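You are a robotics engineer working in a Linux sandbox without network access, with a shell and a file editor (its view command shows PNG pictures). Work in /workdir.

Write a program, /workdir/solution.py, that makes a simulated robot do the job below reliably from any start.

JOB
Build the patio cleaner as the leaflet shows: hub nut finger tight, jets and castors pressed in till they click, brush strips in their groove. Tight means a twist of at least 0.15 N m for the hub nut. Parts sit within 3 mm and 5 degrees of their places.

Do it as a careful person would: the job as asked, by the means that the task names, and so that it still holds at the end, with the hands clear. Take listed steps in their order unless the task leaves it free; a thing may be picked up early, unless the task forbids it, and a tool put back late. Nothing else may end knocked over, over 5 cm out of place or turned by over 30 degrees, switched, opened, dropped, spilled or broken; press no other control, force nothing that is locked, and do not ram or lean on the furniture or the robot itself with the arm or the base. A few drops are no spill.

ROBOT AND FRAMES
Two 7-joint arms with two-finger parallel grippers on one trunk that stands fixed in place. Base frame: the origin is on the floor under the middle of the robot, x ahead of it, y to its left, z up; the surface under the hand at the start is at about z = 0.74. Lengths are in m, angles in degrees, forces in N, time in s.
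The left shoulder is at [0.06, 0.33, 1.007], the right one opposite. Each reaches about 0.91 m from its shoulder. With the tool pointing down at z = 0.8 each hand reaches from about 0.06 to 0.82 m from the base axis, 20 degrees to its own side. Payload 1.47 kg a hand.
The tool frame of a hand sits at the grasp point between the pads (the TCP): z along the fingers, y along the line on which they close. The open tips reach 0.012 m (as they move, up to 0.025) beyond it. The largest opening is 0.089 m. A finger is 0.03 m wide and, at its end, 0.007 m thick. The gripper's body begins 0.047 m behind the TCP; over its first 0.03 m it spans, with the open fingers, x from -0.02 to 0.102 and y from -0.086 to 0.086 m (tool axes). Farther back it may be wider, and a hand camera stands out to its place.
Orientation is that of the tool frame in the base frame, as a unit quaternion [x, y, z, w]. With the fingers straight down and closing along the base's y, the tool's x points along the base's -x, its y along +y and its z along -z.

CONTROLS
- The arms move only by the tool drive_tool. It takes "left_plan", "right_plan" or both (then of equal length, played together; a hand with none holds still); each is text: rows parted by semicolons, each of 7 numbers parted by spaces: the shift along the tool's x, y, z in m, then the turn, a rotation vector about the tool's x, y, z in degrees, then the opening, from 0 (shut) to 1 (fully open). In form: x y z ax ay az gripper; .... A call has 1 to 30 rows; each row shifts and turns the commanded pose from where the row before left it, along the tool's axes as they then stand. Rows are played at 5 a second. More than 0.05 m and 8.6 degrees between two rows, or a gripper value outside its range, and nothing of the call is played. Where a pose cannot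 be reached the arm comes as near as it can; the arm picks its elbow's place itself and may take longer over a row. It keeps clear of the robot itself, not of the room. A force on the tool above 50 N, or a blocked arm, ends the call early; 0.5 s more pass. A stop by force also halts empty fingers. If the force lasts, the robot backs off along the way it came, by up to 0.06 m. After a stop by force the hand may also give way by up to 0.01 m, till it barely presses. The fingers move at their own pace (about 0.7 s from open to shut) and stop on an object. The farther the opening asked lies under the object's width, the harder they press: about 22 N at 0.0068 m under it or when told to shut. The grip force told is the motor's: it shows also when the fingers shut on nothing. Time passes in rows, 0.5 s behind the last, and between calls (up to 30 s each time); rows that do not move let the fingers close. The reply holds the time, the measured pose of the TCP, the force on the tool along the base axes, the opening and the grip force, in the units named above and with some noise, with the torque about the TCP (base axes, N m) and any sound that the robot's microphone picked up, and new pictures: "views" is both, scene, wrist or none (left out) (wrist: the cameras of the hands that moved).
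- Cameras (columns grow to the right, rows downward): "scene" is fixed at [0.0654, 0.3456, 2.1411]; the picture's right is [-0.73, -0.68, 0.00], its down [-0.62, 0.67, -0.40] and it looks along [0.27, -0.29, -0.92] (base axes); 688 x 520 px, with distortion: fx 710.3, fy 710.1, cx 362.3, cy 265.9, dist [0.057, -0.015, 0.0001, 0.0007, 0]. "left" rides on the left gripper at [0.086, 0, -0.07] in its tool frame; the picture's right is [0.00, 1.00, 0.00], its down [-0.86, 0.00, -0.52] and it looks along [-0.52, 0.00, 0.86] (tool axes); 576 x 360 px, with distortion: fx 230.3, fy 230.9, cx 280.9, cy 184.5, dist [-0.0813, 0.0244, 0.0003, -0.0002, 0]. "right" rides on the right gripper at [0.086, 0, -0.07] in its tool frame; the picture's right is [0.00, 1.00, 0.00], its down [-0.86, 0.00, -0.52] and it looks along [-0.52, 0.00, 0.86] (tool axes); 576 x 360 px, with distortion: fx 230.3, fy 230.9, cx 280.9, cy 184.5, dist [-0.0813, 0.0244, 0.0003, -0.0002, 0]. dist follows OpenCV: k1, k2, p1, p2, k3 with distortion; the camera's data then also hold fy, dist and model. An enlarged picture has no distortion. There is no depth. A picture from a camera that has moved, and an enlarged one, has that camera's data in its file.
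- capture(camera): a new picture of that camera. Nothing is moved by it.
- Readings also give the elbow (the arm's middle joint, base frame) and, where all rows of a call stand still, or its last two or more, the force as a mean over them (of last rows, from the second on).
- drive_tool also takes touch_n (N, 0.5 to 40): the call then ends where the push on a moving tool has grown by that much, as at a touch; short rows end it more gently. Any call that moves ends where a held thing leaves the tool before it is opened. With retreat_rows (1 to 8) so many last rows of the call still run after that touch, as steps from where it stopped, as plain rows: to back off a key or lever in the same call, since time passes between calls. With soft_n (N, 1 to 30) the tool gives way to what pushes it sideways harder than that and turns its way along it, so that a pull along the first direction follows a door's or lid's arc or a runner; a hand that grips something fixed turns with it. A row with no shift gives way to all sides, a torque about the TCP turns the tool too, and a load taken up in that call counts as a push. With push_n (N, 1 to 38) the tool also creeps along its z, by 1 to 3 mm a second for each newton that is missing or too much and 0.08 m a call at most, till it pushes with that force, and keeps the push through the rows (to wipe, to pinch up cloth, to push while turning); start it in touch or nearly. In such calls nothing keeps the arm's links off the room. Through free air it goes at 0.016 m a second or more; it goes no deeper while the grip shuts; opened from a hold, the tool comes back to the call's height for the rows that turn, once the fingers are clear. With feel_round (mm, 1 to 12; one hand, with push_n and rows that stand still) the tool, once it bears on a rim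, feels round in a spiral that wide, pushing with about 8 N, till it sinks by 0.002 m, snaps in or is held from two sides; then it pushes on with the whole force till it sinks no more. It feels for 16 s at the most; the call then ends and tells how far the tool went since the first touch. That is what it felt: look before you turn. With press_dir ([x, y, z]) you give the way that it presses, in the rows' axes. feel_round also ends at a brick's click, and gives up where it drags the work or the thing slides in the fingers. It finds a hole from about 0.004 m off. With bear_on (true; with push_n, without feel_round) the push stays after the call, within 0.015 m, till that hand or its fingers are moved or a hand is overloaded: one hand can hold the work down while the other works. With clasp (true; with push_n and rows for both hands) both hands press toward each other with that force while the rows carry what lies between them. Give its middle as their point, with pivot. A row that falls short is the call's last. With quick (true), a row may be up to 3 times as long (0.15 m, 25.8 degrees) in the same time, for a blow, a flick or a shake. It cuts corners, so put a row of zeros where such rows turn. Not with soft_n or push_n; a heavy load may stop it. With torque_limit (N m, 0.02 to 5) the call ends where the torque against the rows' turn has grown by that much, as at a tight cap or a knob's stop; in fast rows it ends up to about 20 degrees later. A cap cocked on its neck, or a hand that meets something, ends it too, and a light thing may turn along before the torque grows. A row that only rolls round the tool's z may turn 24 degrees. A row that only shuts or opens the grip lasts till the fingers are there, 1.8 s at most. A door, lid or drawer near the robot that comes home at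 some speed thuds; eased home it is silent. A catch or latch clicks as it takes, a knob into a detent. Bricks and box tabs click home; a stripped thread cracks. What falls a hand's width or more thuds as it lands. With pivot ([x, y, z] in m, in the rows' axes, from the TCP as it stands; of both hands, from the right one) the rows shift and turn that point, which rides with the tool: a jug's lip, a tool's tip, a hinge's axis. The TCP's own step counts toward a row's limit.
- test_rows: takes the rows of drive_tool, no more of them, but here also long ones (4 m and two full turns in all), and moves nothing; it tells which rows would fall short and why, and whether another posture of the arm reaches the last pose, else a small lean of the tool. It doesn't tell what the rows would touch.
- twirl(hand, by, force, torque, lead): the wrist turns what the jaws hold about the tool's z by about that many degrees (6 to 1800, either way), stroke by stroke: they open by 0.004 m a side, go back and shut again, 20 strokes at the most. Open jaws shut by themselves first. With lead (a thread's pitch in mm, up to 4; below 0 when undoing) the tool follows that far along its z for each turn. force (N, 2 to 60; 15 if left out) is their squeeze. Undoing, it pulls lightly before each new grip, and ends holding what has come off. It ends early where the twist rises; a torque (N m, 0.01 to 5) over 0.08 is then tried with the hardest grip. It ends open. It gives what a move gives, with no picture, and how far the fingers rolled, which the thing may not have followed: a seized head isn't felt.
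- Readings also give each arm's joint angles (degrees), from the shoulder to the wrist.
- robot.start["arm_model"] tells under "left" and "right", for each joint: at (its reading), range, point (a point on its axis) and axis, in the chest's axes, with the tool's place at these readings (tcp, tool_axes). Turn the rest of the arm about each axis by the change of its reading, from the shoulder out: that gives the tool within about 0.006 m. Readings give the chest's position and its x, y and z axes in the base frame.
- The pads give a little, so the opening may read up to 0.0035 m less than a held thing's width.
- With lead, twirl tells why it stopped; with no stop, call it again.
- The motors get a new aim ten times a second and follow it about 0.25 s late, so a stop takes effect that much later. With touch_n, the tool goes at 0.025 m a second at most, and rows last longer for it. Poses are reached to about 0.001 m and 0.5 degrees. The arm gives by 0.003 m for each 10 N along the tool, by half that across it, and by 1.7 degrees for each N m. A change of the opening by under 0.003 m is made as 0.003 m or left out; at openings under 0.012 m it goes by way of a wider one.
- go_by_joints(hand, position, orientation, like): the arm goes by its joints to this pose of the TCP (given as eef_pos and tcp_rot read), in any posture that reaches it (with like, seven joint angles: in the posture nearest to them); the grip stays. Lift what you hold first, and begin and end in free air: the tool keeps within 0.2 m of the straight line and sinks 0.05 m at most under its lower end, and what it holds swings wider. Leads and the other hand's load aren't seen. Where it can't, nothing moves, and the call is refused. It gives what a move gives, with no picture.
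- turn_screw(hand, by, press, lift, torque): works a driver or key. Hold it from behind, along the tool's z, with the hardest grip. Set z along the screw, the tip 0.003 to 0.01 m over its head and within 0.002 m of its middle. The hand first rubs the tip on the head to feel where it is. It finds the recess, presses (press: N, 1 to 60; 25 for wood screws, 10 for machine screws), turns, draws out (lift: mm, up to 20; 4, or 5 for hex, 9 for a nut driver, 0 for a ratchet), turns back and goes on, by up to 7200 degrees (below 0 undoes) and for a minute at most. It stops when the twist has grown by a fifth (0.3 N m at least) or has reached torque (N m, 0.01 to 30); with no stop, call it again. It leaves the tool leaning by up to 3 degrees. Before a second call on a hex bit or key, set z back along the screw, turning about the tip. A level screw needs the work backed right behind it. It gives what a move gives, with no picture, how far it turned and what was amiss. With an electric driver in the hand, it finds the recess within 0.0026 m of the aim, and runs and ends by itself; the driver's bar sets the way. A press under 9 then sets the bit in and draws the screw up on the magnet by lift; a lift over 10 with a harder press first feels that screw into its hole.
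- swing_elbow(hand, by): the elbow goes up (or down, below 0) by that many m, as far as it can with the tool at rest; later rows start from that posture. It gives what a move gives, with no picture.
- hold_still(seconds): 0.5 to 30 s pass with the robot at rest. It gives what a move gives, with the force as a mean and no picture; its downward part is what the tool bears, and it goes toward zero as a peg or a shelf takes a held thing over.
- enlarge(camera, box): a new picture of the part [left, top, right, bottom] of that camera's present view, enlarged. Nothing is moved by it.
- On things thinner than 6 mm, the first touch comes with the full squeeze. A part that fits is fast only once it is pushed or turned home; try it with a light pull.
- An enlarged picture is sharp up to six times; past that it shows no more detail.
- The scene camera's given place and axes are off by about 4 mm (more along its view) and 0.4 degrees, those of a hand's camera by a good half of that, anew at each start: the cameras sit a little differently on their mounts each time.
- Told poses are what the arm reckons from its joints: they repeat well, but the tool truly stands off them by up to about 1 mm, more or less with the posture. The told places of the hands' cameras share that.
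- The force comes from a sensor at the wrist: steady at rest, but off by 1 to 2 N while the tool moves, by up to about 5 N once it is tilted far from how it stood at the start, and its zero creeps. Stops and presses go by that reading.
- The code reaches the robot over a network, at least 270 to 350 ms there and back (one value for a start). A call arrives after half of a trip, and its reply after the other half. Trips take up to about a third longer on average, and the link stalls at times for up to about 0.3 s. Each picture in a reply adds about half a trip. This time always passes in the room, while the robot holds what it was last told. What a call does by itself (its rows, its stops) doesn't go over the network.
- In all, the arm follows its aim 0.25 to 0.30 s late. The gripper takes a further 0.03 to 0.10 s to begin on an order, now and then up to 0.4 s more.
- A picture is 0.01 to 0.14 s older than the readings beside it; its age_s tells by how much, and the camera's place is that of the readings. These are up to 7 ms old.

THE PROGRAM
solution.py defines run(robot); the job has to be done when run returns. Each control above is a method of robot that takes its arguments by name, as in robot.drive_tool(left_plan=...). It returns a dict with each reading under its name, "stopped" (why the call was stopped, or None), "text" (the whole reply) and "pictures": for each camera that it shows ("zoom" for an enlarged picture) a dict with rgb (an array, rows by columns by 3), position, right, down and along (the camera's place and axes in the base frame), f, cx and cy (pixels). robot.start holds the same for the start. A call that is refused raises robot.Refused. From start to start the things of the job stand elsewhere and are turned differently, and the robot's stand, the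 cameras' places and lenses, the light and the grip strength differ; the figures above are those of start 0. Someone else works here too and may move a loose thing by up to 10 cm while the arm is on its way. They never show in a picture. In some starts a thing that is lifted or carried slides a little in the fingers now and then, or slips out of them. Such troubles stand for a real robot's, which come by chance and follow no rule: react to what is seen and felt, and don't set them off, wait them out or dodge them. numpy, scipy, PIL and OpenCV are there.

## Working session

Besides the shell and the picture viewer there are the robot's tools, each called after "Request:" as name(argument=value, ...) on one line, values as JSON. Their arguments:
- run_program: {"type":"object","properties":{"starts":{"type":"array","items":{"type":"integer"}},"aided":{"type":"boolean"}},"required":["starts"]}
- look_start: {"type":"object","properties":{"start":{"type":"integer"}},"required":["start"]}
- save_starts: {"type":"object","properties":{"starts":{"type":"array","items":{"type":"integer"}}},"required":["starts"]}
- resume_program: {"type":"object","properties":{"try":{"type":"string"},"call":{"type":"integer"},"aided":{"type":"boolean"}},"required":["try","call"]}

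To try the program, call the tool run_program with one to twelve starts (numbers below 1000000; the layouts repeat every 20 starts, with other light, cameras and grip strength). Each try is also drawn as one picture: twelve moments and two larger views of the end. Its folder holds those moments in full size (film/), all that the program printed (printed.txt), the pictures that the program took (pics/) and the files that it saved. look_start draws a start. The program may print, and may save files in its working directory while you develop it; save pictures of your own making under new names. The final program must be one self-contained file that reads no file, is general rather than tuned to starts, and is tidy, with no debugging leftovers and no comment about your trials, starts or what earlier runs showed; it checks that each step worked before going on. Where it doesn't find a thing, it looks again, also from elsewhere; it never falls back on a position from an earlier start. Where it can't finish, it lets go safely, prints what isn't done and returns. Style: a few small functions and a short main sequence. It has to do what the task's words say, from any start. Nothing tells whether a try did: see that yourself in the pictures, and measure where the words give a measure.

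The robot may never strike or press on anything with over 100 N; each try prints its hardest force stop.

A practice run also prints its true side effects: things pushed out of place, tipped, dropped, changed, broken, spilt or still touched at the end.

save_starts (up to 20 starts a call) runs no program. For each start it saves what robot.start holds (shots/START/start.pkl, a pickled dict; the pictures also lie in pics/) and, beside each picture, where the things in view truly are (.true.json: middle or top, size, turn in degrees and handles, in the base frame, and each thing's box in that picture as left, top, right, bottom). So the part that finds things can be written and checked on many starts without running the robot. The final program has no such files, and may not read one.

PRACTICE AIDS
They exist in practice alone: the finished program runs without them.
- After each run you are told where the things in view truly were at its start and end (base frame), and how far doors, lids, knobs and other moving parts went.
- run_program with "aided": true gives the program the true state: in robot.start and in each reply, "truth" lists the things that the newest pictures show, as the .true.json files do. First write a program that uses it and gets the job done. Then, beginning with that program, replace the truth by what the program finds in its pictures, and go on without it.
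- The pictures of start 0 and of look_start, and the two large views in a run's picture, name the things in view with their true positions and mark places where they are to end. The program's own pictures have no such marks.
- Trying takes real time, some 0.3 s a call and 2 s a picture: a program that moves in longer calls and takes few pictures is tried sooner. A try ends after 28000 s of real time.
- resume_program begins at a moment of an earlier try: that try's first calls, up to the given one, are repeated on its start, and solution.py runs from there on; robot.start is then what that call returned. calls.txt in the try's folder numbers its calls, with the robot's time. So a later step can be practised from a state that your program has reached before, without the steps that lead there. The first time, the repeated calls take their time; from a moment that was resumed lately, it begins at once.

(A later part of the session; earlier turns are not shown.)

Request:
run_program(starts=[40,41,42,43,44,45,47,48,51,53,54,59], aided=true)

```text
start 40: the program ran to its end; ended at 1619 s after 661 calls; force stops 0; side effects: none; picture: runs/033_start40/film.png
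truly, at the start (base frame, m): ball bearing middle [0.372, -0.223, 0.755], turned -14.0 degrees; nylon sleeve middle [0.566, -0.342, 0.755], turned -17.0 degrees; spray bar middle [0.487, -0.333, 0.758], turned 108.0 degrees; brush strip middle [0.388, 0.204, 0.766], turned 104.0 degrees; brush strip middle [0.469, 0.266, 0.766], turned 75.0 degrees; brush strip middle [0.557, 0.19, 0.766], turned -90.0 degrees; brush strip middle [0.656, 0.255, 0.766], turned 122.0 degrees; hub nut middle [0.402, -0.397, 0.757], turned 25.0 degrees; water jet middle [0.669, -0.203, 0.759], turned 21.0 degrees; water jet middle [0.409, -0.335, 0.759], turned -157.0 degrees; ball castor middle [0.551, -0.21, 0.764], turned 177.0 degrees; ball castor middle [0.664, -0.285, 0.764], turned -65.0 degrees; ball castor middle [0.568, -0.396, 0.764], turned -39.0 degrees; ball castor middle [0.692, -0.42, 0.753], turned -32.0 degrees; cleaner deck middle [0.545, -0.05, 0.779], turned -90.0 degrees; cleaner job board middle [0.525, -0.05, 0.754], turned -90.0 degrees
truly, at the end (base frame, m): ball bearing middle [0.546, -0.051, 0.765], turned -2.0 degrees; nylon sleeve middle [0.546, -0.05, 0.775], turned 88.0 degrees; spray bar middle [0.546, -0.051, 0.788], turned -93.0 degrees; brush strip middle [0.448, -0.051, 0.8], turned 90.0 degrees; brush strip middle [0.546, 0.048, 0.8], turned 0.0 degrees; brush strip middle [0.645, -0.05, 0.8], turned -90.0 degrees; brush strip middle [0.546, -0.149, 0.8], turned -180.0 degrees; hub nut middle [0.546, -0.05, 0.804], turned 62.0 degrees; water jet middle [0.55, 0.032, 0.798], turned -81.0 degrees; water jet middle [0.542, -0.134, 0.798], turned 99.0 degrees; ball castor middle [0.642, 0.046, 0.799], turned 66.0 degrees; ball castor middle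 [0.451, -0.147, 0.799], turned -91.0 degrees; ball castor middle [0.643, -0.146, 0.799], turned -78.0 degrees; ball castor middle [0.449, 0.045, 0.799], turned -43.0 degrees

start 41: the program ran to its end; ended at 1656 s after 669 calls; force stops 0; side effects: none; picture: runs/033_start41/film.png
truly, at the start (base frame, m): ball bearing middle [0.265, -0.143, 0.753], turned -127.0 degrees; nylon sleeve middle [0.425, -0.312, 0.755], turned -25.0 degrees; spray bar middle [0.377, -0.25, 0.758], turned -90.0 degrees; brush strip middle [0.314, 0.272, 0.766], turned 104.0 degrees; brush strip middle [0.391, 0.25, 0.766], turned 87.0 degrees; brush strip middle [0.455, 0.258, 0.766], turned -81.0 degrees; brush strip middle [0.555, 0.252, 0.766], turned 53.0 degrees; hub nut middle [0.323, -0.339, 0.757], turned 49.0 degrees; water jet middle [0.597, 0.075, 0.749], turned 71.0 degrees; water jet middle [0.485, -0.282, 0.759], turned 168.0 degrees; ball castor middle [0.6, -0.18, 0.753], turned -64.0 degrees; ball castor middle [0.523, -0.217, 0.774], turned -90.0 degrees; ball castor middle [0.57, -0.243, 0.764], turned 10.0 degrees; ball castor middle [0.561, -0.314, 0.764], turned -48.0 degrees; cleaner deck middle [0.445, 0.0, 0.779], turned -90.0 degrees; cleaner job board middle [0.425, 0.0, 0.754], turned -90.0 degrees
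truly, at the end (base frame, m): ball bearing middle [0.445, -0.001, 0.765], turned 72.0 degrees; nylon sleeve middle [0.445, -0.001, 0.775], turned 18.0 degrees; spray bar middle [0.445, -0.001, 0.788], turned -91.0 degrees; brush strip middle [0.346, -0.003, 0.8], turned 91.0 degrees; brush strip middle [0.447, -0.1, 0.8], turned -178.0 degrees; brush strip middle [0.443, 0.098, 0.8], turned 1.0 degrees; brush strip middle [0.544, 0.002, 0.8], turned -89.0 degrees; hub nut middle [0.445, -0.001, 0.804], turned 101.0 degrees; water jet middle [0.447, 0.082, 0.798], turned -28.0 degrees; water jet middle [0.443, -0.084, 0.798], turned 53.0 degrees; ball castor middle [0.543, -0.095, 0.799], turned -69.0 degrees; ball castor middle [0.539, 0.098, 0.799], turned -58.0 degrees; ball castor middle [0.351, -0.099, 0.799], turned -88.0 degrees; ball castor middle [0.346, 0.093, 0.799], turned 82.0 degrees

start 42: the program ran to its end; ended at 1968 s after 796 calls; force stops 0; side effects: none; picture: runs/033_start42/film.png
truly, at the start (base frame, m): ball bearing middle [0.266, -0.238, 0.754], turned 106.0 degrees; nylon sleeve middle [0.32, -0.27, 0.755], turned -90.0 degrees; spray bar middle [0.382, -0.319, 0.758], turned 80.0 degrees; brush strip middle [0.323, 0.228, 0.766], turned -85.0 degrees; brush strip middle [0.395, 0.19, 0.766], turned -90.0 degrees; brush strip middle [0.467, 0.226, 0.766], turned 93.0 degrees; brush strip middle [0.552, 0.247, 0.766], turned -71.0 degrees; hub nut middle [0.292, -0.384, 0.757], turned -113.0 degrees; water jet middle [0.447, -0.255, 0.764], turned -90.0 degrees; water jet middle [0.563, -0.309, 0.759], turned -155.0 degrees; ball castor middle [0.604, -0.224, 0.753], turned -62.0 degrees; ball castor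 middle [0.479, -0.217, 0.764], turned -123.0 degrees; ball castor middle [0.45, -0.403, 0.764], turned 86.0 degrees; ball castor middle [0.509, -0.41, 0.763], turned 158.0 degrees; blue t-shirt middle [0.676, -0.566, 0.79], its own corners (two of the hem, then the upper outer ends) [[0.719, -0.467, 0.746], [0.701, -0.499, 0.745], [0.637, -0.469, 0.774], [0.651, -0.469, 0.748]], the middle of its top edge [0.655, -0.625, 0.822], 12% lying open; cleaner deck middle [0.445, -0.05, 0.779], turned -90.0 degrees
truly, at the end (base frame, m): ball bearing middle [0.443, -0.05, 0.765], turned 160.0 degrees; nylon sleeve middle [0.443, -0.05, 0.775], turned -77.0 degrees; spray bar middle [0.443, -0.05, 0.788], turned 88.0 degrees; brush strip middle [0.446, 0.048, 0.8], turned -2.0 degrees; brush strip middle [0.44, -0.149, 0.8], turned 178.0 degrees; brush strip middle [0.344, -0.048, 0.8], turned 88.0 degrees; brush strip middle [0.541, -0.054, 0.8], turned -92.0 degrees; hub nut middle [0.443, -0.051, 0.804], turned -64.0 degrees; water jet middle [0.446, 0.032, 0.798], turned -53.0 degrees; water jet middle [0.439, -0.133, 0.798], turned 144.0 degrees; ball castor middle [0.344, -0.143, 0.799], turned -70.0 degrees; ball castor middle [0.35, 0.049, 0.799], turned 179.0 degrees; ball castor middle [0.542, 0.042, 0.799], turned 16.0 degrees; ball castor middle [0.536, -0.15, 0.799], turned -44.0 degrees

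start 43: the program ran to its end; ended at 1991 s after 856 calls; force stops 0; side effects: none; picture: runs/033_start43/film.png
truly, at the start (base frame, m): ball bearing middle [0.423, -0.171, 0.755], turned -124.0 degrees; nylon sleeve middle [0.447, -0.084, 0.755], turned -97.0 degrees; spray bar middle [0.527, -0.25, 0.758], turned -90.0 degrees; brush strip middle [0.461, 0.261, 0.766], turned 77.0 degrees; brush strip middle [0.545, 0.24, 0.766], turned -90.0 degrees; brush strip middle [0.621, 0.265, 0.766], turned 93.0 degrees; brush strip middle [0.695, 0.269, 0.766], turned -99.0 degrees; hub nut middle [0.459, -0.356, 0.757], turned -10.0 degrees; water jet middle [0.597, -0.205, 0.764], turned -90.0 degrees; water jet middle [0.678, -0.358, 0.759], turned 16.0 degrees; ball castor middle [0.722, -0.165, 0.763], turned 51.0 degrees; ball castor middle [0.632, -0.145, 0.764], turned 1.0 degrees; ball castor middle [0.57, -0.252, 0.765], turned 165.0 degrees; ball castor middle [0.595, -0.344, 0.764], turned 34.0 degrees; cleaner deck middle [0.595, 0.0, 0.779], turned -90.0 degrees; cleaner job board middle [0.575, 0.0, 0.754], turned -90.0 degrees
truly, at the end (base frame, m): ball bearing middle [0.595, 0.001, 0.765], turned -107.0 degrees; nylon sleeve middle [0.595, 0.001, 0.775], turned -103.0 degrees; spray bar middle [0.596, 0.001, 0.788], turned -96.0 degrees; brush strip middle [0.607, 0.099, 0.8], turned -7.0 degrees; brush strip middle [0.583, -0.097, 0.8], turned 173.0 degrees; brush strip middle [0.694, -0.011, 0.8], turned -97.0 degrees; brush strip middle [0.498, 0.013, 0.8], turned 83.0 degrees; hub nut middle [0.595, 0.001, 0.804], turned 137.0 degrees; water jet middle [0.587, -0.081, 0.798], turned -84.0 degrees; water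 jet middle [0.604, 0.084, 0.798], turned -81.0 degrees; ball castor middle [0.511, 0.108, 0.799], turned 86.0 degrees; ball castor middle [0.702, 0.085, 0.799], turned 93.0 degrees; ball castor middle [0.489, -0.083, 0.799], turned -172.0 degrees; ball castor middle [0.68, -0.106, 0.799], turned -108.0 degrees

start 44: the program ran to its end; ended at 1884 s after 753 calls; force stops 0; side effects: none; picture: runs/033_start44/film.png
truly, at the start (base frame, m): ball bearing middle [0.345, -0.057, 0.755], turned 35.0 degrees; nylon sleeve middle [0.343, 0.05, 0.755], turned 132.0 degrees; spray bar middle [0.383, -0.242, 0.758], turned 168.0 degrees; brush strip middle [0.383, 0.34, 0.766], turned -90.0 degrees; brush strip middle [0.445, 0.34, 0.766], turned -90.0 degrees; brush strip middle [0.507, 0.34, 0.766], turned -90.0 degrees; brush strip middle [0.6, 0.375, 0.766], turned 46.0 degrees; hub nut middle [0.392, -0.143, 0.757], turned 108.0 degrees; water jet middle [0.605, -0.042, 0.759], turned 40.0 degrees; water jet middle [0.504, -0.291, 0.749], turned -41.0 degrees; ball castor middle [0.627, -0.084, 0.764], turned -178.0 degrees; ball castor middle [0.638, -0.03, 0.754], turned -50.0 degrees; ball castor middle [0.535, -0.205, 0.764], turned 159.0 degrees; ball castor middle [0.658, -0.204, 0.753], turned 81.0 degrees; cleaner deck middle [0.495, 0.1, 0.779], turned -90.0 degrees; cleaner job board middle [0.475, 0.1, 0.754], turned -90.0 degrees
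truly, at the end (base frame, m): ball bearing middle [0.494, 0.103, 0.765], turned 33.0 degrees; nylon sleeve middle [0.494, 0.102, 0.775], turned 149.0 degrees; spray bar middle [0.494, 0.103, 0.788], turned -35.0 degrees; brush strip middle [0.498, 0.201, 0.8], turned -2.0 degrees; brush strip middle [0.396, 0.107, 0.8], turned 88.0 degrees; brush strip middle [0.491, 0.004, 0.8], turned 178.0 degrees; brush strip middle [0.593, 0.099, 0.8], turned -92.0 degrees; hub nut middle [0.494, 0.102, 0.804], turned 124.0 degrees; water jet middle [0.562, 0.055, 0.798], turned 93.0 degrees; water jet middle [0.426, 0.15, 0.798], turned 156.0 degrees; ball castor middle [0.402, 0.202, 0.799], turned -136.0 degrees; ball castor middle [0.587, 0.003, 0.799], turned -51.0 degrees; ball castor middle [0.594, 0.195, 0.799], turned 22.0 degrees; ball castor middle [0.394, 0.01, 0.799], turned 13.0 degrees

start 45: the program ran to its end; ended at 1691 s after 696 calls; force stops 0; side effects: none; picture: runs/033_start45/film.png
truly, at the start (base frame, m): ball bearing middle [0.423, -0.237, 0.755], turned -62.0 degrees; nylon sleeve middle [0.48, -0.323, 0.755], turned -85.0 degrees; spray bar middle [0.527, -0.3, 0.758], turned -90.0 degrees; brush strip middle [0.497, 0.242, 0.766], turned -93.0 degrees; brush strip middle [0.423, 0.242, 0.763], turned 109.0 degrees; brush strip middle [0.579, 0.192, 0.766], turned 101.0 degrees; brush strip middle [0.723, 0.221, 0.764], turned 27.0 degrees; hub nut middle [0.469, -0.368, 0.757], turned -139.0 degrees; water jet middle [0.77, -0.269, 0.749], turned -57.0 degrees; water jet middle [0.637, -0.332, 0.759], turned -26.0 degrees; ball castor middle [0.636, -0.211, 0.763], turned -60.0 degrees; ball castor middle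 [0.673, -0.267, 0.774], turned -90.0 degrees; ball castor middle [0.779, -0.327, 0.753], turned 180.0 degrees; ball castor middle [0.591, -0.35, 0.764], turned 75.0 degrees; cleaner deck middle [0.595, -0.05, 0.779], turned -90.0 degrees; cleaner job board middle [0.575, -0.05, 0.754], turned -90.0 degrees
truly, at the end (base frame, m): ball bearing middle [0.595, -0.049, 0.765], turned -40.0 degrees; nylon sleeve middle [0.595, -0.05, 0.775], turned -53.0 degrees; spray bar middle [0.595, -0.05, 0.788], turned -91.0 degrees; brush strip middle [0.597, 0.049, 0.8], turned -1.0 degrees; brush strip middle [0.594, -0.148, 0.8], turned 179.0 degrees; brush strip middle [0.496, -0.049, 0.8], turned 90.0 degrees; brush strip middle [0.693, -0.05, 0.8], turned -90.0 degrees; hub nut middle [0.595, -0.05, 0.804], turned -109.0 degrees; water jet middle [0.593, -0.133, 0.798], turned 122.0 degrees; water jet middle [0.596, 0.033, 0.798], turned -82.0 degrees; ball castor middle [0.692, 0.045, 0.799], turned 101.0 degrees; ball castor middle [0.69, -0.147, 0.799], turned -92.0 degrees; ball castor middle [0.497, -0.145, 0.799], turned -42.0 degrees; ball castor middle [0.5, 0.048, 0.799], turned 107.0 degrees

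start 47: the program ran to its end; ended at 1685 s after 659 calls; force stops 0; side effects: none; picture: runs/033_start47/film.png
truly, at the start (base frame, m): ball bearing middle [0.42, -0.115, 0.755], turned -90.0 degrees; nylon sleeve middle [0.439, -0.271, 0.755], turned -1.0 degrees; spray bar middle [0.477, -0.2, 0.758], turned -90.0 degrees; brush strip middle [0.389, 0.3, 0.764], turned 124.0 degrees; brush strip middle [0.495, 0.29, 0.766], turned -90.0 degrees; brush strip middle [0.557, 0.29, 0.766], turned -90.0 degrees; brush strip middle [0.618, 0.369, 0.766], turned 95.0 degrees; hub nut middle [0.39, -0.166, 0.757], turned 53.0 degrees; water jet middle [0.67, -0.134, 0.759], turned 42.0 degrees; water jet middle [0.538, -0.24, 0.759], turned -163.0 degrees; ball castor middle [0.704, -0.001, 0.753], turned -7.0 degrees; ball castor middle [0.518, -0.108, 0.764], turned 177.0 degrees; ball castor middle [0.667, -0.203, 0.763], turned -152.0 degrees; ball castor middle [0.669, -0.282, 0.763], turned -176.0 degrees; cleaner deck middle [0.545, 0.05, 0.779], turned -90.0 degrees; cleaner job board middle [0.525, 0.05, 0.754], turned -90.0 degrees
truly, at the end (base frame, m): ball bearing middle [0.548, 0.05, 0.765], turned -73.0 degrees; nylon sleeve middle [0.548, 0.05, 0.775], turned 29.0 degrees; spray bar middle [0.548, 0.05, 0.788], turned -92.0 degrees; brush strip middle [0.547, -0.049, 0.8], turned 179.0 degrees; brush strip middle [0.647, 0.049, 0.8], turned -91.0 degrees; brush strip middle [0.549, 0.148, 0.8], turned -1.0 degrees; brush strip middle [0.45, 0.051, 0.8], turned 89.0 degrees; hub nut middle [0.548, 0.05, 0.804], turned 59.0 degrees; water jet middle [0.551, 0.133, 0.798], turned -56.0 degrees; water jet middle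 [0.546, -0.033, 0.798], turned 98.0 degrees; ball castor middle [0.643, -0.048, 0.799], turned -72.0 degrees; ball castor middle [0.451, -0.045, 0.799], turned -38.0 degrees; ball castor middle [0.646, 0.145, 0.799], turned 64.0 degrees; ball castor middle [0.453, 0.147, 0.799], turned 120.0 degrees

start 48: the program ran to its end; ended at 1784 s after 718 calls; force stops 0; side effects: none; picture: runs/033_start48/film.png
truly, at the start (base frame, m): ball bearing middle [0.315, -0.284, 0.753], turned -30.0 degrees; nylon sleeve middle [0.517, -0.409, 0.755], turned 83.0 degrees; spray bar middle [0.427, -0.35, 0.758], turned -90.0 degrees; brush strip middle [0.387, 0.174, 0.766], turned -93.0 degrees; brush strip middle [0.446, 0.14, 0.766], turned -90.0 degrees; brush strip middle [0.508, 0.14, 0.766], turned -90.0 degrees; brush strip middle [0.62, 0.208, 0.764], turned -178.0 degrees; hub nut middle [0.363, -0.416, 0.757], turned 113.0 degrees; water jet middle [0.652, -0.19, 0.749], turned -26.0 degrees; water jet middle [0.467, -0.366, 0.759], turned -33.0 degrees; ball castor middle [0.468, -0.296, 0.765], turned -157.0 degrees; ball castor middle [0.524, -0.265, 0.764], turned -90.0 degrees; ball castor middle [0.603, -0.354, 0.763], turned 180.0 degrees; ball castor middle [0.563, -0.5, 0.753], turned -85.0 degrees; cleaner deck middle [0.495, -0.1, 0.779], turned -90.0 degrees; cleaner job board middle [0.475, -0.1, 0.754], turned -90.0 degrees
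truly, at the end (base frame, m): ball bearing middle [0.496, -0.102, 0.765], turned -157.0 degrees; nylon sleeve middle [0.496, -0.102, 0.775], turned 99.0 degrees; spray bar middle [0.496, -0.102, 0.788], turned 92.0 degrees; brush strip middle [0.498, -0.201, 0.8], turned -179.0 degrees; brush strip middle [0.495, -0.003, 0.8], turned 1.0 degrees; brush strip middle [0.594, -0.1, 0.8], turned -89.0 degrees; brush strip middle [0.397, -0.104, 0.8], turned 91.0 degrees; hub nut middle [0.496, -0.102, 0.804], turned 163.0 degrees; water jet middle [0.499, -0.185, 0.798], turned -92.0 degrees; water jet middle [0.493, -0.019, 0.798], turned -99.0 degrees; ball castor middle [0.59, -0.004, 0.799], turned 97.0 degrees; ball castor middle [0.398, -0.007, 0.799], turned -171.0 degrees; ball castor middle [0.401, -0.2, 0.799], turned -40.0 degrees; ball castor middle [0.593, -0.197, 0.799], turned -106.0 degrees

start 51: the program ran to its end; ended at 1850 s after 747 calls; force stops 0; side effects: none; picture: runs/033_start51/film.png
truly, at the start (base frame, m): ball bearing middle [0.396, -0.173, 0.755], turned 64.0 degrees; nylon sleeve middle [0.543, -0.311, 0.755], turned -149.0 degrees; spray bar middle [0.477, -0.25, 0.758], turned -90.0 degrees; brush strip middle [0.433, 0.24, 0.766], turned -90.0 degrees; brush strip middle [0.477, 0.282, 0.766], turned 90.0 degrees; brush strip middle [0.557, 0.24, 0.766], turned -90.0 degrees; brush strip middle [0.61, 0.285, 0.766], turned 88.0 degrees; hub nut middle [0.395, -0.326, 0.757], turned 29.0 degrees; water jet middle [0.382, -0.003, 0.759], turned 179.0 degrees; ball castor middle [0.735, -0.163, 0.753], turned 141.0 degrees; ball castor middle [0.673, -0.171, 0.764], turned -93.0 degrees; ball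 castor middle [0.391, -0.223, 0.763], turned 101.0 degrees; ball castor middle [0.802, -0.285, 0.753], turned 5.0 degrees; cleaner deck middle [0.545, 0.0, 0.779], turned -90.0 degrees; cleaner job board middle [0.525, 0.0, 0.754], turned -90.0 degrees; cleaner leaflet middle [0.848, -0.05, 0.873], turned -86.0 degrees
truly, at the end (base frame, m): ball bearing middle [0.545, 0.0, 0.765], turned 80.0 degrees; nylon sleeve middle [0.545, 0.0, 0.775], turned -116.0 degrees; spray bar middle [0.545, 0.0, 0.788], turned -92.0 degrees; brush strip middle [0.545, -0.099, 0.8], turned 180.0 degrees; brush strip middle [0.546, 0.099, 0.8], turned -1.0 degrees; brush strip middle [0.644, -0.001, 0.8], turned -91.0 degrees; brush strip middle [0.447, 0.002, 0.8], turned 89.0 degrees; hub nut middle [0.545, 0.0, 0.804], turned 65.0 degrees; water jet middle [0.548, 0.083, 0.798], turned -56.0 degrees; water jet middle [0.543, -0.083, 0.798], turned -105.0 degrees; ball castor middle [0.45, 0.097, 0.799], turned 3.0 degrees; ball castor middle [0.642, 0.095, 0.799], turned 68.0 degrees; ball castor middle [0.64, -0.097, 0.799], turned -102.0 degrees; ball castor middle [0.448, -0.095, 0.799], turned 68.0 degrees

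start 53: the program ran to its end; ended at 2077 s after 823 calls; force stops 0; side effects: none; picture: runs/033_start53/film.png
truly, at the start (base frame, m): ball bearing middle [0.353, -0.153, 0.755], turned -31.0 degrees; nylon sleeve middle [0.519, -0.303, 0.755], turned 9.0 degrees; spray bar middle [0.427, -0.25, 0.758], turned -90.0 degrees; brush strip middle [0.384, 0.24, 0.766], turned -90.0 degrees; brush strip middle [0.446, 0.24, 0.766], turned -90.0 degrees; brush strip middle [0.508, 0.24, 0.766], turned -90.0 degrees; brush strip middle [0.595, 0.335, 0.766], turned -113.0 degrees; hub nut middle [0.341, -0.042, 0.757], turned -77.0 degrees; water jet middle [0.502, -0.146, 0.759], turned 24.0 degrees; water jet middle [0.349, -0.354, 0.759], turned -110.0 degrees; ball castor middle [0.656, -0.18, 0.753], turned -13.0 degrees; ball castor middle [0.614, -0.23, 0.764], turned -170.0 degrees; ball castor middle [0.468, -0.348, 0.764], turned 156.0 degrees; ball castor middle [0.613, -0.322, 0.763], turned 174.0 degrees; cleaner deck middle [0.495, 0.0, 0.779], turned -90.0 degrees; cleaner job board middle [0.475, 0.0, 0.754], turned -90.0 degrees
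truly, at the end (base frame, m): ball bearing middle [0.492, 0.002, 0.765], turned -54.0 degrees; nylon sleeve middle [0.493, 0.002, 0.775], turned 73.0 degrees; spray bar middle [0.493, 0.002, 0.788], turned -97.0 degrees; brush strip middle [0.481, -0.096, 0.8], turned 173.0 degrees; brush strip middle [0.591, -0.01, 0.8], turned -97.0 degrees; brush strip middle [0.504, 0.1, 0.8], turned -7.0 degrees; brush strip middle [0.395, 0.013, 0.8], turned 83.0 degrees; hub nut middle [0.493, 0.002, 0.804], turned -83.0 degrees; water jet middle [0.482, -0.08, 0.798], turned 63.0 degrees; water jet middle [0.503, 0.084, 0.798], turned -88.0 degrees; ball castor middle [0.408, 0.109, 0.799], turned 148.0 degrees; ball castor middle [0.577, -0.105, 0.799], turned -72.0 degrees; ball castor middle [0.386, -0.082, 0.799], turned 152.0 degrees; ball castor middle [0.599, 0.086, 0.799], turned 73.0 degrees

start 54: the program ran to its end; ended at 1611 s after 670 calls; force stops 0; side effects: none; picture: runs/033_start54/film.png
truly, at the start (base frame, m): ball bearing middle [0.313, -0.129, 0.752], turned 51.0 degrees; nylon sleeve middle [0.525, -0.254, 0.755], turned 107.0 degrees; spray bar middle [0.427, -0.2, 0.758], turned -90.0 degrees; brush strip middle [0.383, 0.29, 0.766], turned -90.0 degrees; brush strip middle [0.445, 0.29, 0.766], turned -90.0 degrees; brush strip middle [0.551, 0.37, 0.766], turned -85.0 degrees; brush strip middle [0.624, 0.299, 0.766], turned -99.0 degrees; hub nut middle [0.371, -0.307, 0.757], turned 131.0 degrees; water jet middle [0.605, -0.117, 0.759], turned 23.0 degrees; water jet middle [0.467, -0.257, 0.759], turned -65.0 degrees; ball castor middle [0.48, -0.102, 0.764], turned 157.0 degrees; ball castor middle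 [0.534, -0.113, 0.764], turned -134.0 degrees; ball castor middle [0.645, -0.295, 0.754], turned -41.0 degrees; ball castor middle [0.534, -0.298, 0.764], turned 151.0 degrees; cleaner deck middle [0.495, 0.05, 0.779], turned -90.0 degrees; cleaner job board middle [0.475, 0.05, 0.754], turned -90.0 degrees
truly, at the end (base frame, m): ball bearing middle [0.495, 0.047, 0.765], turned -45.0 degrees; nylon sleeve middle [0.495, 0.047, 0.775], turned 111.0 degrees; spray bar middle [0.495, 0.047, 0.788], turned -88.0 degrees; brush strip middle [0.495, -0.052, 0.8], turned 180.0 degrees; brush strip middle [0.594, 0.047, 0.8], turned -90.0 degrees; brush strip middle [0.495, 0.146, 0.8], turned 0.0 degrees; brush strip middle [0.397, 0.047, 0.8], turned 90.0 degrees; hub nut middle [0.495, 0.047, 0.804], turned -176.0 degrees; water jet middle [0.541, 0.004, 0.763], turned -142.0 degrees; water jet middle [0.498, -0.036, 0.798], turned -82.0 degrees; ball castor middle [0.399, -0.049, 0.799], turned -72.0 degrees; ball castor middle [0.399, 0.143, 0.799], turned 129.0 degrees; ball castor middle [0.591, 0.143, 0.799], turned 96.0 degrees; ball castor middle [0.591, -0.049, 0.799], turned -79.0 degrees

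start 59: the program ran to its end; ended at 1971 s after 804 calls; force stops 0; side effects: none; picture: runs/033_start59/film.png
truly, at the start (base frame, m): ball bearing middle [0.369, -0.214, 0.755], turned -42.0 degrees; nylon sleeve middle [0.468, -0.35, 0.755], turned -24.0 degrees; spray bar middle [0.427, -0.25, 0.758], turned -90.0 degrees; brush strip middle [0.347, 0.249, 0.766], turned 57.0 degrees; brush strip middle [0.445, 0.24, 0.766], turned -90.0 degrees; brush strip middle [0.507, 0.24, 0.766], turned -90.0 degrees; brush strip middle [0.625, 0.236, 0.763], turned -72.0 degrees; hub nut middle [0.347, -0.315, 0.757], turned -87.0 degrees; water jet middle [0.468, -0.168, 0.759], turned -36.0 degrees; water jet middle [0.629, -0.315, 0.759], turned 79.0 degrees; ball castor middle [0.573, -0.165, 0.774], turned -90.0 degrees; ball castor middle [0.661, -0.195, 0.753], turned -50.0 degrees; ball castor middle [0.337, -0.04, 0.764], turned -106.0 degrees; ball castor middle [0.626, -0.357, 0.763], turned -165.0 degrees; cleaner deck middle [0.495, 0.0, 0.779], turned -90.0 degrees; cleaner job board middle [0.475, 0.0, 0.754], turned -90.0 degrees
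truly, at the end (base frame, m): ball bearing middle [0.496, 0.002, 0.765], turned -6.0 degrees; nylon sleeve middle [0.496, 0.002, 0.775], turned 0.0 degrees; spray bar middle [0.496, 0.002, 0.788], turned -90.0 degrees; brush strip middle [0.398, 0.004, 0.8], turned 89.0 degrees; brush strip middle [0.494, -0.096, 0.8], turned 179.0 degrees; brush strip middle [0.498, 0.101, 0.8], turned -1.0 degrees; brush strip middle [0.595, 0.0, 0.8], turned -91.0 degrees; hub nut middle [0.496, 0.002, 0.804], turned -52.0 degrees; water jet middle [0.496, 0.085, 0.798], turned -3.0 degrees; water jet middle [0.496, -0.081, 0.798], turned 101.0 degrees; ball castor middle [0.398, -0.092, 0.799], turned -67.0 degrees; ball castor middle [0.402, 0.1, 0.799], turned -60.0 degrees; ball castor middle [0.594, 0.096, 0.799], turned 20.0 degrees; ball castor middle [0.59, -0.096, 0.799], turned -89.0 degrees
```

```bash
cd /workdir && python3 dev/sum.py 033 2>&1 | cut -c1-260; cat runs/033_start54/printed.txt | head
```

```text
40: bea | sle f. | bar | nut | jet relay. | jet | cas NOPLAN@801 SHOVE@824 relay REFUSED@860 REFUSED@864 short@864. | cas | cas relay. | cas short@1258 LOST@1258. | str | str | str | str ['END 1618s']
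41: bea LOST@193. | sle | bar | nut | jet relay. | jet relay. | cas relay. | cas | cas | cas | str | str | str | str pickfail@1568. ['END 1655s']
42: bea relay. | sle | bar | nut short@422 LOST@422. | jet | jet relay pickfail@768 relay pickfail@809 relay pickfail@900 LOST@975. | cas short@1143 LOST@1143. | cas | cas | cas relay. | str | str short@1680 LOST@1680 relay. | str | str ['END 1967s']
43: bea | sle | bar NOPLAN@277 SHOVE@293 none@303 pickfail@354 relay short@403 LOST@403. | nut short@505 LOST@505 tap_inF@596 tap_inF@643 tap_inF@690. | jet | jet relay. | cas | cas relay short@1298 LOST@1298 relay. | cas relay. | cas | str | str pickfail@1785
44: bea | sle | bar | nut SWING@458. | jet relay. | jet NOPLAN@907 SHOVE@923 NOPLAN@933 SHOVE@952 relay. | cas | cas | cas relay. | cas relay. | str | str | str | str ['END 1882s']
45: bea | sle | bar | nut | jet relay pickfail@596 relay. | jet relay. | cas | cas relay. | cas | cas relay. | str | str | str | str.. ['END 1690s']
47: bea | sle | bar | nut | jet relay. | jet relay. | cas f. | cas REFUSED@1105 REFUSED@1109 short@1109. | cas | cas relay. | str | str | str | str ['END 1684s']
48: bea | sle f. | bar | nut | jet relay relay. | jet NOPLAN@770 SHOVE@785 relay. | cas | cas relay. | cas relay. | cas NOPLAN@1357 SHOVE@1377 none@1388. | str | str | str | str ['END 1783s']
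51: bea | sle | bar | nut | jet relay pickfail@582 relay pickfail@624 relay pickfail@666 relay pickfail@703 NOPLAN@730 SHOVE@745 NOPLAN@756 SHOVE@773 none@785 relay. | jet REFUSED@1005 short@1012. | cas | cas relay. | cas | cas relay. | str | str | str pickfai
53: bea | sle | bar | nut | jet LOST@612 LOST@691 LOST@785 press_homeF@919. relay. | jet | cas relay. | cas | cas relay follow_deckF@1540 follow_deckF@1558. | cas relay pickfail@1647 relay. | str | str | str | str ['END 2076s']
54: bea | sle | bar | nut | jet NOPLAN@592 SHOVE@608 press_homeF@673. | jet | cas | cas relay short@980 LOST@980. | cas | cas LOST@1236. | str | str | str | str ['END 1610s']
59: bea | sle | bar | nut | jet relay. | jet relay. | cas | cas short@1071 LOST@1071 relay. | cas | cas relay thud@1428 short@1428 LOST@1428 LOST@1492. | str | str | str lower_stripF@1784 lower_stripF@1797 f. | str lower_stripF@1895 f. ['END 1970s']
```

```bash
cd /workdir && grep -n "========" runs/033_start54/log.txt | cut -c1-100; cat dev/lg.sh
```

```text
19: 218.7 install z28 #78 [55s] ======== bearing True
32: 289.6 install z37 #115 [5s] ======== sleeve True
44: 346.8 install z46 #143 [10s] ======== bar True
63: 578.0 install z55 #188 [8s] ======== nut True
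85: 691.4 install z68 #243 [13s] ======== jet True
102: 775.4 install z79 #283 [10s] ======== jet True
119: 867.7 install z88 #328 [12s] ======== castor True
151:1083.1 install z106 #424 [26s] ======== castor True
167:1182.9 install z116 #468 [15s] ======== castor True
192:1355.6 install z130 #550 [20s] ======== castor True
204:1415.6 install z139 #578 [11s] ======== strip True
216:1474.8 install z148 #606 [11s] ======== strip True
228:1534.5 install z157 #634 [10s] ======== strip True
240:1589.8 install z166 #662 [9s] ======== strip True
#!/bin/bash
# usage: lg.sh rundir from to [width]  (robot time window)
awk -v a=$2 -v b=$3 '($1+0>=a && $1+0<=b)' /workdir/runs/$1/log.txt | sed -E "s/ +/ /g; s/ \]/]/g; s/\[ /[/g; s/ q \[[^]]*\]//; s/\{'touch_n': ([0-9]+)\}/touch\1/; s/\[0s\] //" | grep -v -E "^ ?[0-9.]+ #[0-9]+ [lr] touch[0-9]+ .*\[\]$" | cut -c1-${4:-200}
```

```bash
cd /workdir && dev/lg.sh 033_start54 578 780 260
```

```text
 578.0 follow_deck z55 #188 [5s] True deck [495 47 780] err [-0.2 0.2 0.6] tilt 0/0 yaw -0.3/-90.0
 578.0 look_at_seat z55 #188 [5s] nut [495 47 805] err [-0.3 -0.1 0.6] tilt 0/0 yaw -0.3/-176.0 q0.71 off [-0.1 -0.2 0.3] []
 578.0 install z55 #188 [8s] ======== nut True
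 592.2 inspect z57 #192 [1s] jet [606 -117 759] err [-0.5 -0.2 0.2] tilt 93/93 yaw 37.4/23.0 q0.69
 592.2 choose_way z57 #192 [1s] NONE
 607.1 #196 r touch6 [600.6 -96.5 783.9] w0.0 F [0.5 0.1 2.1] ['touched']
 608.3 shove z57 #197 [1s] jet from [604.6 -116. 759.3] by [2.1 -8.4 0.] q1.0
 619.0 inspect z59 #202 [1s] jet [609 -127 759] err [0.3 0.2 0.] tilt 93/93 yaw 48.2/34.0 q0.61
 619.0 choose_way z59 #203 [1s] c28.3 r [622 -138 780] lean 40 cam-40 roll -61 w18+4 in hand [5. 0. 24.]
 636.6 pick z60 #212 ok w16.8 fit q0.78 d [0.4 -0.6 -0. 0. 0. 0.1]
 648.2 measure_held z61 #218 jet [496 134 826] err [0.1 1.5 -0.3] tilt 11/1 yaw 179.2/-101.0 q0.82 slide [1.9 0.1 2.1 0.3 10.5 0.6]
 648.2 follow_deck z62 #219 True deck [495 46 780] err [-0.2 -0.8 0.9] tilt 0/0 yaw -0.3/-90.0
 651.9 measure_held z63 #221 jet [494 129 824] err [0.2 0.9 -0.] tilt 0/10 yaw -179.2/-100.0 q0.82 slide [-0.3 0.1 0.3 -0.2 -0.1 -0.2]
 651.9 follow_deck z64 #222 True deck [495 46 780] err [-0. -0.9 0.9] tilt 0/0 yaw -0.3/-90.0
 651.9 line_up z64 #222 [1s] r [493 108 823] lean 43 cam+43 roll 46
 656.6 lower_in z64 #224 True off [0. 0. 0.]
 671.8 #231 r {'push_n': 14} [491.2 126.7 815.7] w0.0 F [-0.4 -1.9 12.7] []
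 673.0 press_home z64 #232 False
 691.4 follow_deck z68 #243 [5s] True deck [495 47 780] err [0.4 -0.2 0.8] tilt 0/0 yaw -0.3/-90.0
 691.4 look_at_seat z68 #243 [6s] jet [494 130 798] err [-45.7 126.9 35.] tilt 3/93 yaw -89.4/-143.0 q0.36 off [0.1 0. -0.3] ['bar -89.1']
 691.4 install z68 #243 [13s] ======== jet True
 707.9 inspect z70 #247 [1s] jet [468 -257 759] err [0.6 -0.5 0.2] tilt 93/93 yaw 72.7/-65.0 q0.64
 707.9 choose_way z70 #248 [2s] c18.9 r [479 -261 781] lean 30 cam-30 roll -27 w18+10 in hand [5. 0. 22.]
 725.6 pick z71 #256 ok w17.5 fit q0.80 d [0.1 -0.3 -0.2 0. 0.1 -0.2]
 732.0 measure_held z72 #258 jet [497 -37 824] err [-0.3 -0.6 -1.] tilt 1/1 yaw -164.7/-69.0 q0.86 slide [-0. 0.3 -0.9 0. 0.3 0.1]
 732.0 follow_deck z73 #259 True deck [494 46 779] err [-0.5 -1.3 -0.1] tilt 0/0 yaw -0.2/-90.0
 736.2 measure_held z74 #261 jet [495 -37 822] err [0.1 -0.3 -0.9] tilt 0/0 yaw -178.8/-84.0 q0.86 slide [0.1 0. -0.1 -0. -0. -0.1]
 736.2 follow_deck z75 #262 True deck [494 46 779] err [-0.9 -1.1 -0.1] tilt 0/0 yaw -0.2/-90.0
 736.2 line_up z75 #262 [2s] r [495 -58 812] lean 63 cam+63 roll 58
 741.0 lower_in z75 #264 True off [0. 0. 0.]
 757.4 #271 r {'push_n': 14} [496. -37.4 828.8] w0.0 F [0.1 -1.3 13.9] ['heard: snap']
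 758.6 press_home z75 #272 True
 775.4 follow_deck z79 #283 [4s] True deck [495 47 780] err [-0.3 0.2 0.7] tilt 0/0 yaw -0.3/-90.0
 775.4 look_at_seat z79 #283 [5s] jet [497 -36 798] err [-0. 0.3 0.4] tilt 0/0 yaw -179.4/-82.0 q0.75 off [0.4 0.1 0.6] ['bar -88.2']
 775.4 install z79 #283 [10s] ======== jet True
```

```bash
cd /workdir && cat src/d_world.py
```

```text
# ---------------------------------------------------------------- the workplace

def block(low, high, pitch):
    """Points on the top and the walls of a box."""
    axes = [np.linspace(a, b, 2 + int((b - a) / pitch)) for a, b in zip(low, high)]
    points = np.array(list(itertools.product(*axes)))
    return points[np.any(points == high, 1) | np.any(points[:, :2] == low[:2], 1)]


LYING, LONG = {'jet': 93, 'castor': 90}, ('bar', 'strip')


def stances(kind):
    """The ways a part can rest on a level surface, each with a well-coloured spot of it over the origin."""
    if kind == 'strip':
        spot, turns = (0, 0, 15), [(yaw, roll) for yaw in range(0, 360, 10) for roll in (0, 90, -90, 180)]
    elif kind == 'bar':
        spot, turns = (83, 0, 15), [(yaw, 0) for yaw in range(0, 360, 3)]
    elif kind in ('jet', 'castor'):
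        spot, turns = (0, 0, 8), [(0, 0), (0, 180), *itertools.product(range(0, 360, 24), (LYING[kind], 125))]
    else:
        spot, turns = (0, 0, 5), [(0, 0)] + [(yaw, 35) for yaw in range(0, 360, 45)]
    poses = [turn('z', yaw) @ turn('x', roll) @ shift(*np.negative(spot)) for yaw, roll in turns]
    return [shift(0, 0, -apply(pose, SHAPES[kind].cloud)[:, 2].min()) @ pose for pose in poses]


STANCES = {kind: stances(kind) for kind in ('jet', 'strip', 'castor', 'bar', 'bearing', 'nut', 'sleeve')}
COUNTS = {'bearing': 1, 'sleeve': 1, 'bar': 1, 'nut': 1, 'jet': 2, 'castor': 4, 'strip': 4}
GUESSES = {'bearing': 4, 'sleeve': 2, 'bar': 2, 'nut': 2, 'jet': 5, 'castor': 16, 'strip': 4}
SEATS = {'bearing': [shift(0, 0, 10)], 'sleeve': [shift(0, 0, 20.2)], 'bar': [shift(0, 0, 30.4) @ turn('z', 90)],
         'nut': [shift(0, 0, 47.2)], 'castor': [lug @ shift(0, 0, 42) for lug in LUGS],
         'strip': [turn('z', angle) @ shift(0, 111, 34) for angle in range(0, 360, 90)]}
BASKET = block((74, -620, 0), (400, -404, 85), 4.5)
FIXTURES = np.vstack([block((60, -339, 8), (96, -147, 17), 3), block((-16, -277, 8), (19, -188, 12), 3),
                      BASKET[length(np.maximum(BASKET[:, :2] * (-1, 1) + (94, 424), 0)) < 21]])
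LEAFLET = apply(SLOPE, block((0, -210, 1), (297, 210, 2), 4.5))
DECK_BODY = np.vstack([Piece(None, [(6, 91, 95), (30, 103, 119), (41.5, 103, 119)]).skin(3)[0],
                       Piece(None, [(6, 0, 20), (14, 0, 20), (14.1, 0, 6), (58, 0, 5)]).skin(3)[0],
                       *[apply(lug, block((-17, -12, 26), (11, 12, 41.5), 3)) for lug in LUGS]])


class Part:
    def __init__(self, kind, pose, quality=1.0):
        self.kind, self.shape, self.pose, self.quality = kind, SHAPES[kind], pose, quality

    @property
    def place(self):
        return self.pose[:3, 3]

    @property
    def cloud(self):
        return apply(self.pose, self.shape.cloud)

    @property
    def middle(self):
        return self.cloud.mean(0)

    def gap(self, other):
        return cKDTree(other.cloud).query(self.cloud[::3])[0].min()

    def overlaps(self, other):
        return np.mean(cKDTree(other.cloud).query(self.cloud[::3], distance_upper_bound=5)[0] < 4) > 0.3


class World:
    """What is known about the table: the board, the deck, the leaflet, the loose and the built-in parts.

    Built-in parts have their poses in the deck's frame. Phantoms are sightings that a closer look didn't bear
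    out, snags are places from which a part could not be taken straight to its seat. Till the leaflet has been
    seen, the hands keep clear of all the room behind the board.
    """

    def __init__(self, deck):
        self.loose, self.built, self.phantoms, self.snags = [], [], [], []
        self.leaflet = shift(deck[0, 3] + 160, deck[1, 3], TABLE)
        self.lay_out(deck)

    def lay_out(self, deck):
        """Places the board and its racks round the deck as it was found; the hands stay between the table's ends."""
        self.board = self.deck = deck
        cells = np.moveaxis(np.mgrid[:1100, -800:800, :1], 0, -1)[:, :, 0]
        self.floor = np.where(np.abs(cells[..., 1] - deck[1, 3]) < 760, self.ground(cells), 2000).astype(np.float32)

    def ground(self, points):
        x, y, _ = np.moveaxis(apply(inverse(self.board), points), -1, 0)
        in_deck = length(np.asarray(points)[..., :2] - self.deck[:2, 3]) < 95
        return np.where(in_deck, BOARD + 6, np.where((np.abs(x + 20) < 155) & (np.abs(y) < 360), BOARD, TABLE))

    def rested(self, part):
        """The pose nearest to a part's own in which it lies level on the ground."""
        axis, middle = part.pose[:3, 2], part.middle
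        tilt = min((0, LYING.get(part.kind, 90), 180), key=lambda tilt: abs(tilt - angle_between(axis, UP)))
        level = rotation(unit(swing(UP, axis)) * (tilt - angle_between(axis, UP)))
        pose = about(middle, level) @ part.pose
        return raised(pose, self.ground(middle) - apply(pose, part.shape.cloud)[:, 2].min())

    def is_open(self, points):
        """Whether points are over the table and not behind the leaflet or in the bin."""
        x, y, _ = apply(inverse(self.board), points).T
        behind, beside, _ = apply(inverse(self.leaflet), points).T
        return (x > -215) & (np.abs(y) < 560) & ((x < 80) | (y > -404)) & ((behind < 0) | (np.abs(beside) > 210))

    def deck_shape(self):
        """The deck with the castors that cover its lugs by now."""
        castors = [part for part in self.built if part.kind == 'castor']
        covers = [Piece(None, piece.rows, part.pose) for part in castors for piece in part.shape.pieces[:2]]
        return Shape(3, *DECK.pieces, *covers)

    def fixed_points(self):
        return np.vstack([apply(self.board, FIXTURES), apply(self.leaflet, LEAFLET), apply(self.deck, DECK_BODY),
                          *[apply(self.deck, part.cloud) for part in self.built]])

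    def obstacles(self):
        return np.vstack([self.fixed_points(), *[part.cloud for part in self.loose]])

    def lacks(self, kind):
        return COUNTS[kind] - sum(part.kind == kind for part in self.built)

    def is_due(self, kind):
        return kind == next(filter(self.lacks, COUNTS))

    def crowding(self, part):
        """The loose part that lies closest to this one, if it leaves little room for a finger."""
        close = [other for other in self.loose if other is not part and part.gap(other) < 18]
        return min(close, key=part.gap, default=None)

    def bar_poses(self):
        """The pose of the bar in the base frame, once it is built in."""
        return [self.deck @ part.pose for part in self.built if part.kind == 'bar']

    def swing_from(self, part):
        """How far to turn the built-in bar to get it away from a part in the deck; None if there is no need."""
        for bar in self.bar_poses():
            place = apply(inverse(bar), part.middle)
            angle = azimuth(place) % 180 - 90
            if length(place) < 100 and abs(angle) > 25:
                return np.clip(angle, -70, 70)

    def turn_bar(self, angle):
        for part in self.built:
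            if part.kind in ('bar', 'jet'):
                part.pose = turn('z', angle) @ part.pose

    def free_seats(self, kind):
        """The poses, in the deck's frame, that still lack a part of this kind."""
        seats = SEATS.get(kind) or [bar.pose @ socket for bar in self.built if bar.kind == 'bar' for socket in SOCKETS]
        taken = [part.place for part in self.built if part.kind == kind]
        return [seat for seat in seats if all(length(place - seat[:3, 3]) > 60 for place in taken)]

    def seat_of(self, part):
        """The pose, in the base frame, of the free seat that is nearest to a part."""
        return min(self.deck @ self.free_seats(part.kind), key=lambda seat: length(seat[:3, 3] - part.place))

    @staticmethod
    def doubt(parts):
        """Lets these parts give way to any that are seen from now on."""
        for part in parts:
            part.quality = min(part.quality, 0.38)

    def add(self, parts):
        """Notes loose parts; of those that claim the same room, or are too many, the clearest stay."""
        known, self.loose = self.loose, []
        parts = [part for part in parts
                 if not any(other.kind == part.kind and other.overlaps(part) for other in self.phantoms)]
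        for part in sorted(known + parts, key=lambda part: -part.quality):
            if (sum(other.kind == part.kind for other in self.loose) < self.lacks(part.kind)
                    and not any(part.overlaps(other) or other.overlaps(part) for other in self.loose)):
                self.loose.append(part)


def spin_fit(pictures, shape, guess, yaws):
    """Fits a level thing that may have been turned by about one of these angles."""
    doubt = (2, 2, 1, 0.1, 0.1, 2)
    pose, _ = best_of(fit(pictures, shape, guess @ turn('z', yaw), doubt, reaches=(2, 1)) for yaw in yaws)
    return fit(pictures, shape, pose, doubt)


def find_deck(picture, yaw=0):
    """The deck, which shows as a plain disc on the teal board, and how clear it is."""
    places = np.moveaxis(np.mgrid[250:800:4, -320:320:4, BOARD + 25:BOARD + 26], 0, -1)[:, :, 0]
    radius = np.hypot(*np.mgrid[-160:161:4, -160:161:4])
    beside, within = (radius > 125) & (radius < 160), radius < 105
    teal = picture.read(picture.log[..., 1] - picture.log[..., 0], places)
    x, y, _ = places.reshape(-1, 3)[cv2.filter2D(teal, -1, beside / beside.sum() - within / within.sum()).argmax()]
    guess, _ = fit([picture], DECK, shift(x, y, BOARD), (8, 8, 3, 0.1, 0.1, 1), span=12)
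    pose, clear = spin_fit([picture], DECK, guess @ turn('z', yaw), range(-42, 45, 3))
    return shift(*pose[:2, 3], BOARD) @ turn('z', azimuth(pose[:3, 0])), clear


def find_leaflet(picture, deck):
    """The middle of the leaflet's foot, found from the two dark drawings in its lowest row, and how clear it is."""
    disc, halo = (np.vstack([face(0, 1, 0).circle(r, 0, 7)[0] for r in radii]) for radii in ((15, 29), (42,)))
    marks = [apply(SLOPE, np.vstack([mark + (48, side, 0) for side in (100, -102)])) for mark in (disc, halo)]
    feet = np.mgrid[140:320:3, -140:140:4, 0:1].reshape(3, -1).T + (*deck[:2, 3], TABLE)
    guesses = []
    for yaw in range(-18, 19, 2):
        inner, outer = (feet[:, None] + apply(turn('z', yaw), mark) for mark in marks)
        dark = [picture.read(picture.colours['dark'], points).mean(1) for points in (inner, outer)]
        contrast = (dark[0] - dark[1]) * picture.shows(outer).all(1)
        guesses.append((shift(*feet[contrast.argmax()]) @ turn('z', yaw), contrast.max()))
    (guess, _), doubt = best_of(guesses), (8, 8, 0.05, 0.02, 0.02, 2)
    return best_of(fit([picture], LEAFLET_PRINT, guess @ turn('z', yaw), doubt, 12, (3, 2, 1.5, 1))
                   for yaw in (-3, -1.5, 0, 1.5, 3))


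def calibrate(pictures, deck):
    """The camera's true place on the hand, the deck's pose and the colour of its floor, from several views."""
    poses = [fit([picture], DECK, deck, (6, 1), span=9)[0] for picture in pictures]
    marks, floor = DECK.cloud[::len(DECK.cloud) // 12], DECK.pieces[0].skin(10)[0][None]
    doubt = np.array([3, 3, 3, 0.4, 0.4, 0.4, 50, 50, 0.3, 0.05, 0.05, 20])

    def misses(x):
        pixels = [picture.project(apply(deck @ nudge(x[6:]), marks), picture.tool @ MOUNT @ nudge(x[:6]))
                  - picture.project(apply(pose, marks)) for picture, pose in zip(pictures, poses)]
        return np.r_[np.ravel(pixels) / 2, x / doubt]

    solved = least_squares(misses, np.zeros(12))
    greys = [picture.read(picture.log, apply(pose, floor))[0] for picture, pose in zip(pictures, poses)]
    return MOUNT @ nudge(solved.x[:6]), np.median(greys, (0, 1)), deck @ nudge(solved.x[6:])


def likely_places(picture, world, kind):
    """Places on the table, a few mm apart, that have the main colour of a kind, and how common it is round each."""
    pitch, colour = round(4 * picture.density), picture.colours[SHAPES[kind].paints[0][0]]
    nearby, common = (cv2.blur(colour, (size * pitch,) * 2)[::pitch, ::pitch] for size in (3, 13))
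    places = picture.onto(pitch * np.argwhere(nearby > 0.1)[:, ::-1], BOARD + 10)
    places[:, 2] = world.ground(places)
    return places[world.is_open(places)], common[nearby > 0.1][world.is_open(places)]


def along_arc(angle):
    """The motion of a strip along its own curve."""
    return about((0, -111, 0), turn('z', angle))


LOOKALIKES = {'strip': [along_arc(angle) for angle in range(-9, 10, 3)],
              'nut': [np.eye(4), shift(0, 0, 12.9) @ turn('x', 180)]}


def refine(pictures, world, kind, guess):
    """The part that fits best near a guess; it lies level on the ground unless the pictures speak against that.

    An upturned nut shows all the edges of an upright one and more, so a near tie goes to it.
    """
    shape, motions = SHAPES[kind], LOOKALIKES.get(kind, [np.eye(4)])
    results = [judge(pictures, shape, guess @ motion, (2, 3), reaches=(2, 1)) for motion in motions]
    guess, _ = best_of((pose, quality * (1 - 0.06 * pose[2, 2])) for pose, quality in results)
    free = Part(kind, *judge(pictures, shape, guess, (2, 6), span=3))
    level = Part(kind, *judge(pictures, shape, world.rested(free), (2, 2, 0.3, 0.2, 0.2, 6), span=3))
    return level if level.quality > 0.92 * free.quality else free


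def find_parts(pictures, world, kinds):
    """The loose parts of these kinds that all the pictures show."""
    found = []
    for picture in pictures:
        picture.blot(world.fixed_points(), ('brass', 'shiny', 'white', 'grey'))
        for part in world.built:
            picture.blot(apply(world.deck, part.cloud), picture.colours)
    for kind in kinds:
        shape, poses, (places, common) = SHAPES[kind], STANCES[kind], likely_places(pictures[0], world, kind)
        steps, stride = np.c_[places, 0 * places], 1 + len(shape.paints[0][1]) // 100
        if not len(places):
            continue
        match = np.array([np.divide(*np.sum([colour_match(p, shape, pose, steps, stride) for p in pictures], 0))
                          for pose in poses]) - common
        for _ in range(8):
            if match.max() < 0.22:
                break
            near = length(places - places[match.max(0).argmax()]) < 14
            local = match * near
            guesses = [shift(*places[local[i].argmax()]) @ poses[i] for i in np.argsort(-local.max(1))[:GUESSES[kind]]
                       if local[i].max() > 0.7 * local.max()]
            if kind == 'strip' or len(pictures) > 1:
                guesses = [settle(pictures, shape, guess, (4, 6)) for guess in guesses]
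            pose, _ = best_of(judge(pictures, shape, guess, (3, 8), reaches=(2, 1.5, 0.8)) for guess in guesses)
            part = refine(pictures, world, kind, pose)
            if part.quality > 0.25:
                found.append(part)
            if part.quality > 0.35:
                for picture in pictures:
                    picture.blot(part.cloud, picture.colours)
                near |= length(places[:, None, :2] - part.cloud[::9, :2]).min(1) < 14
            match[:, near] = 0
    return found
```

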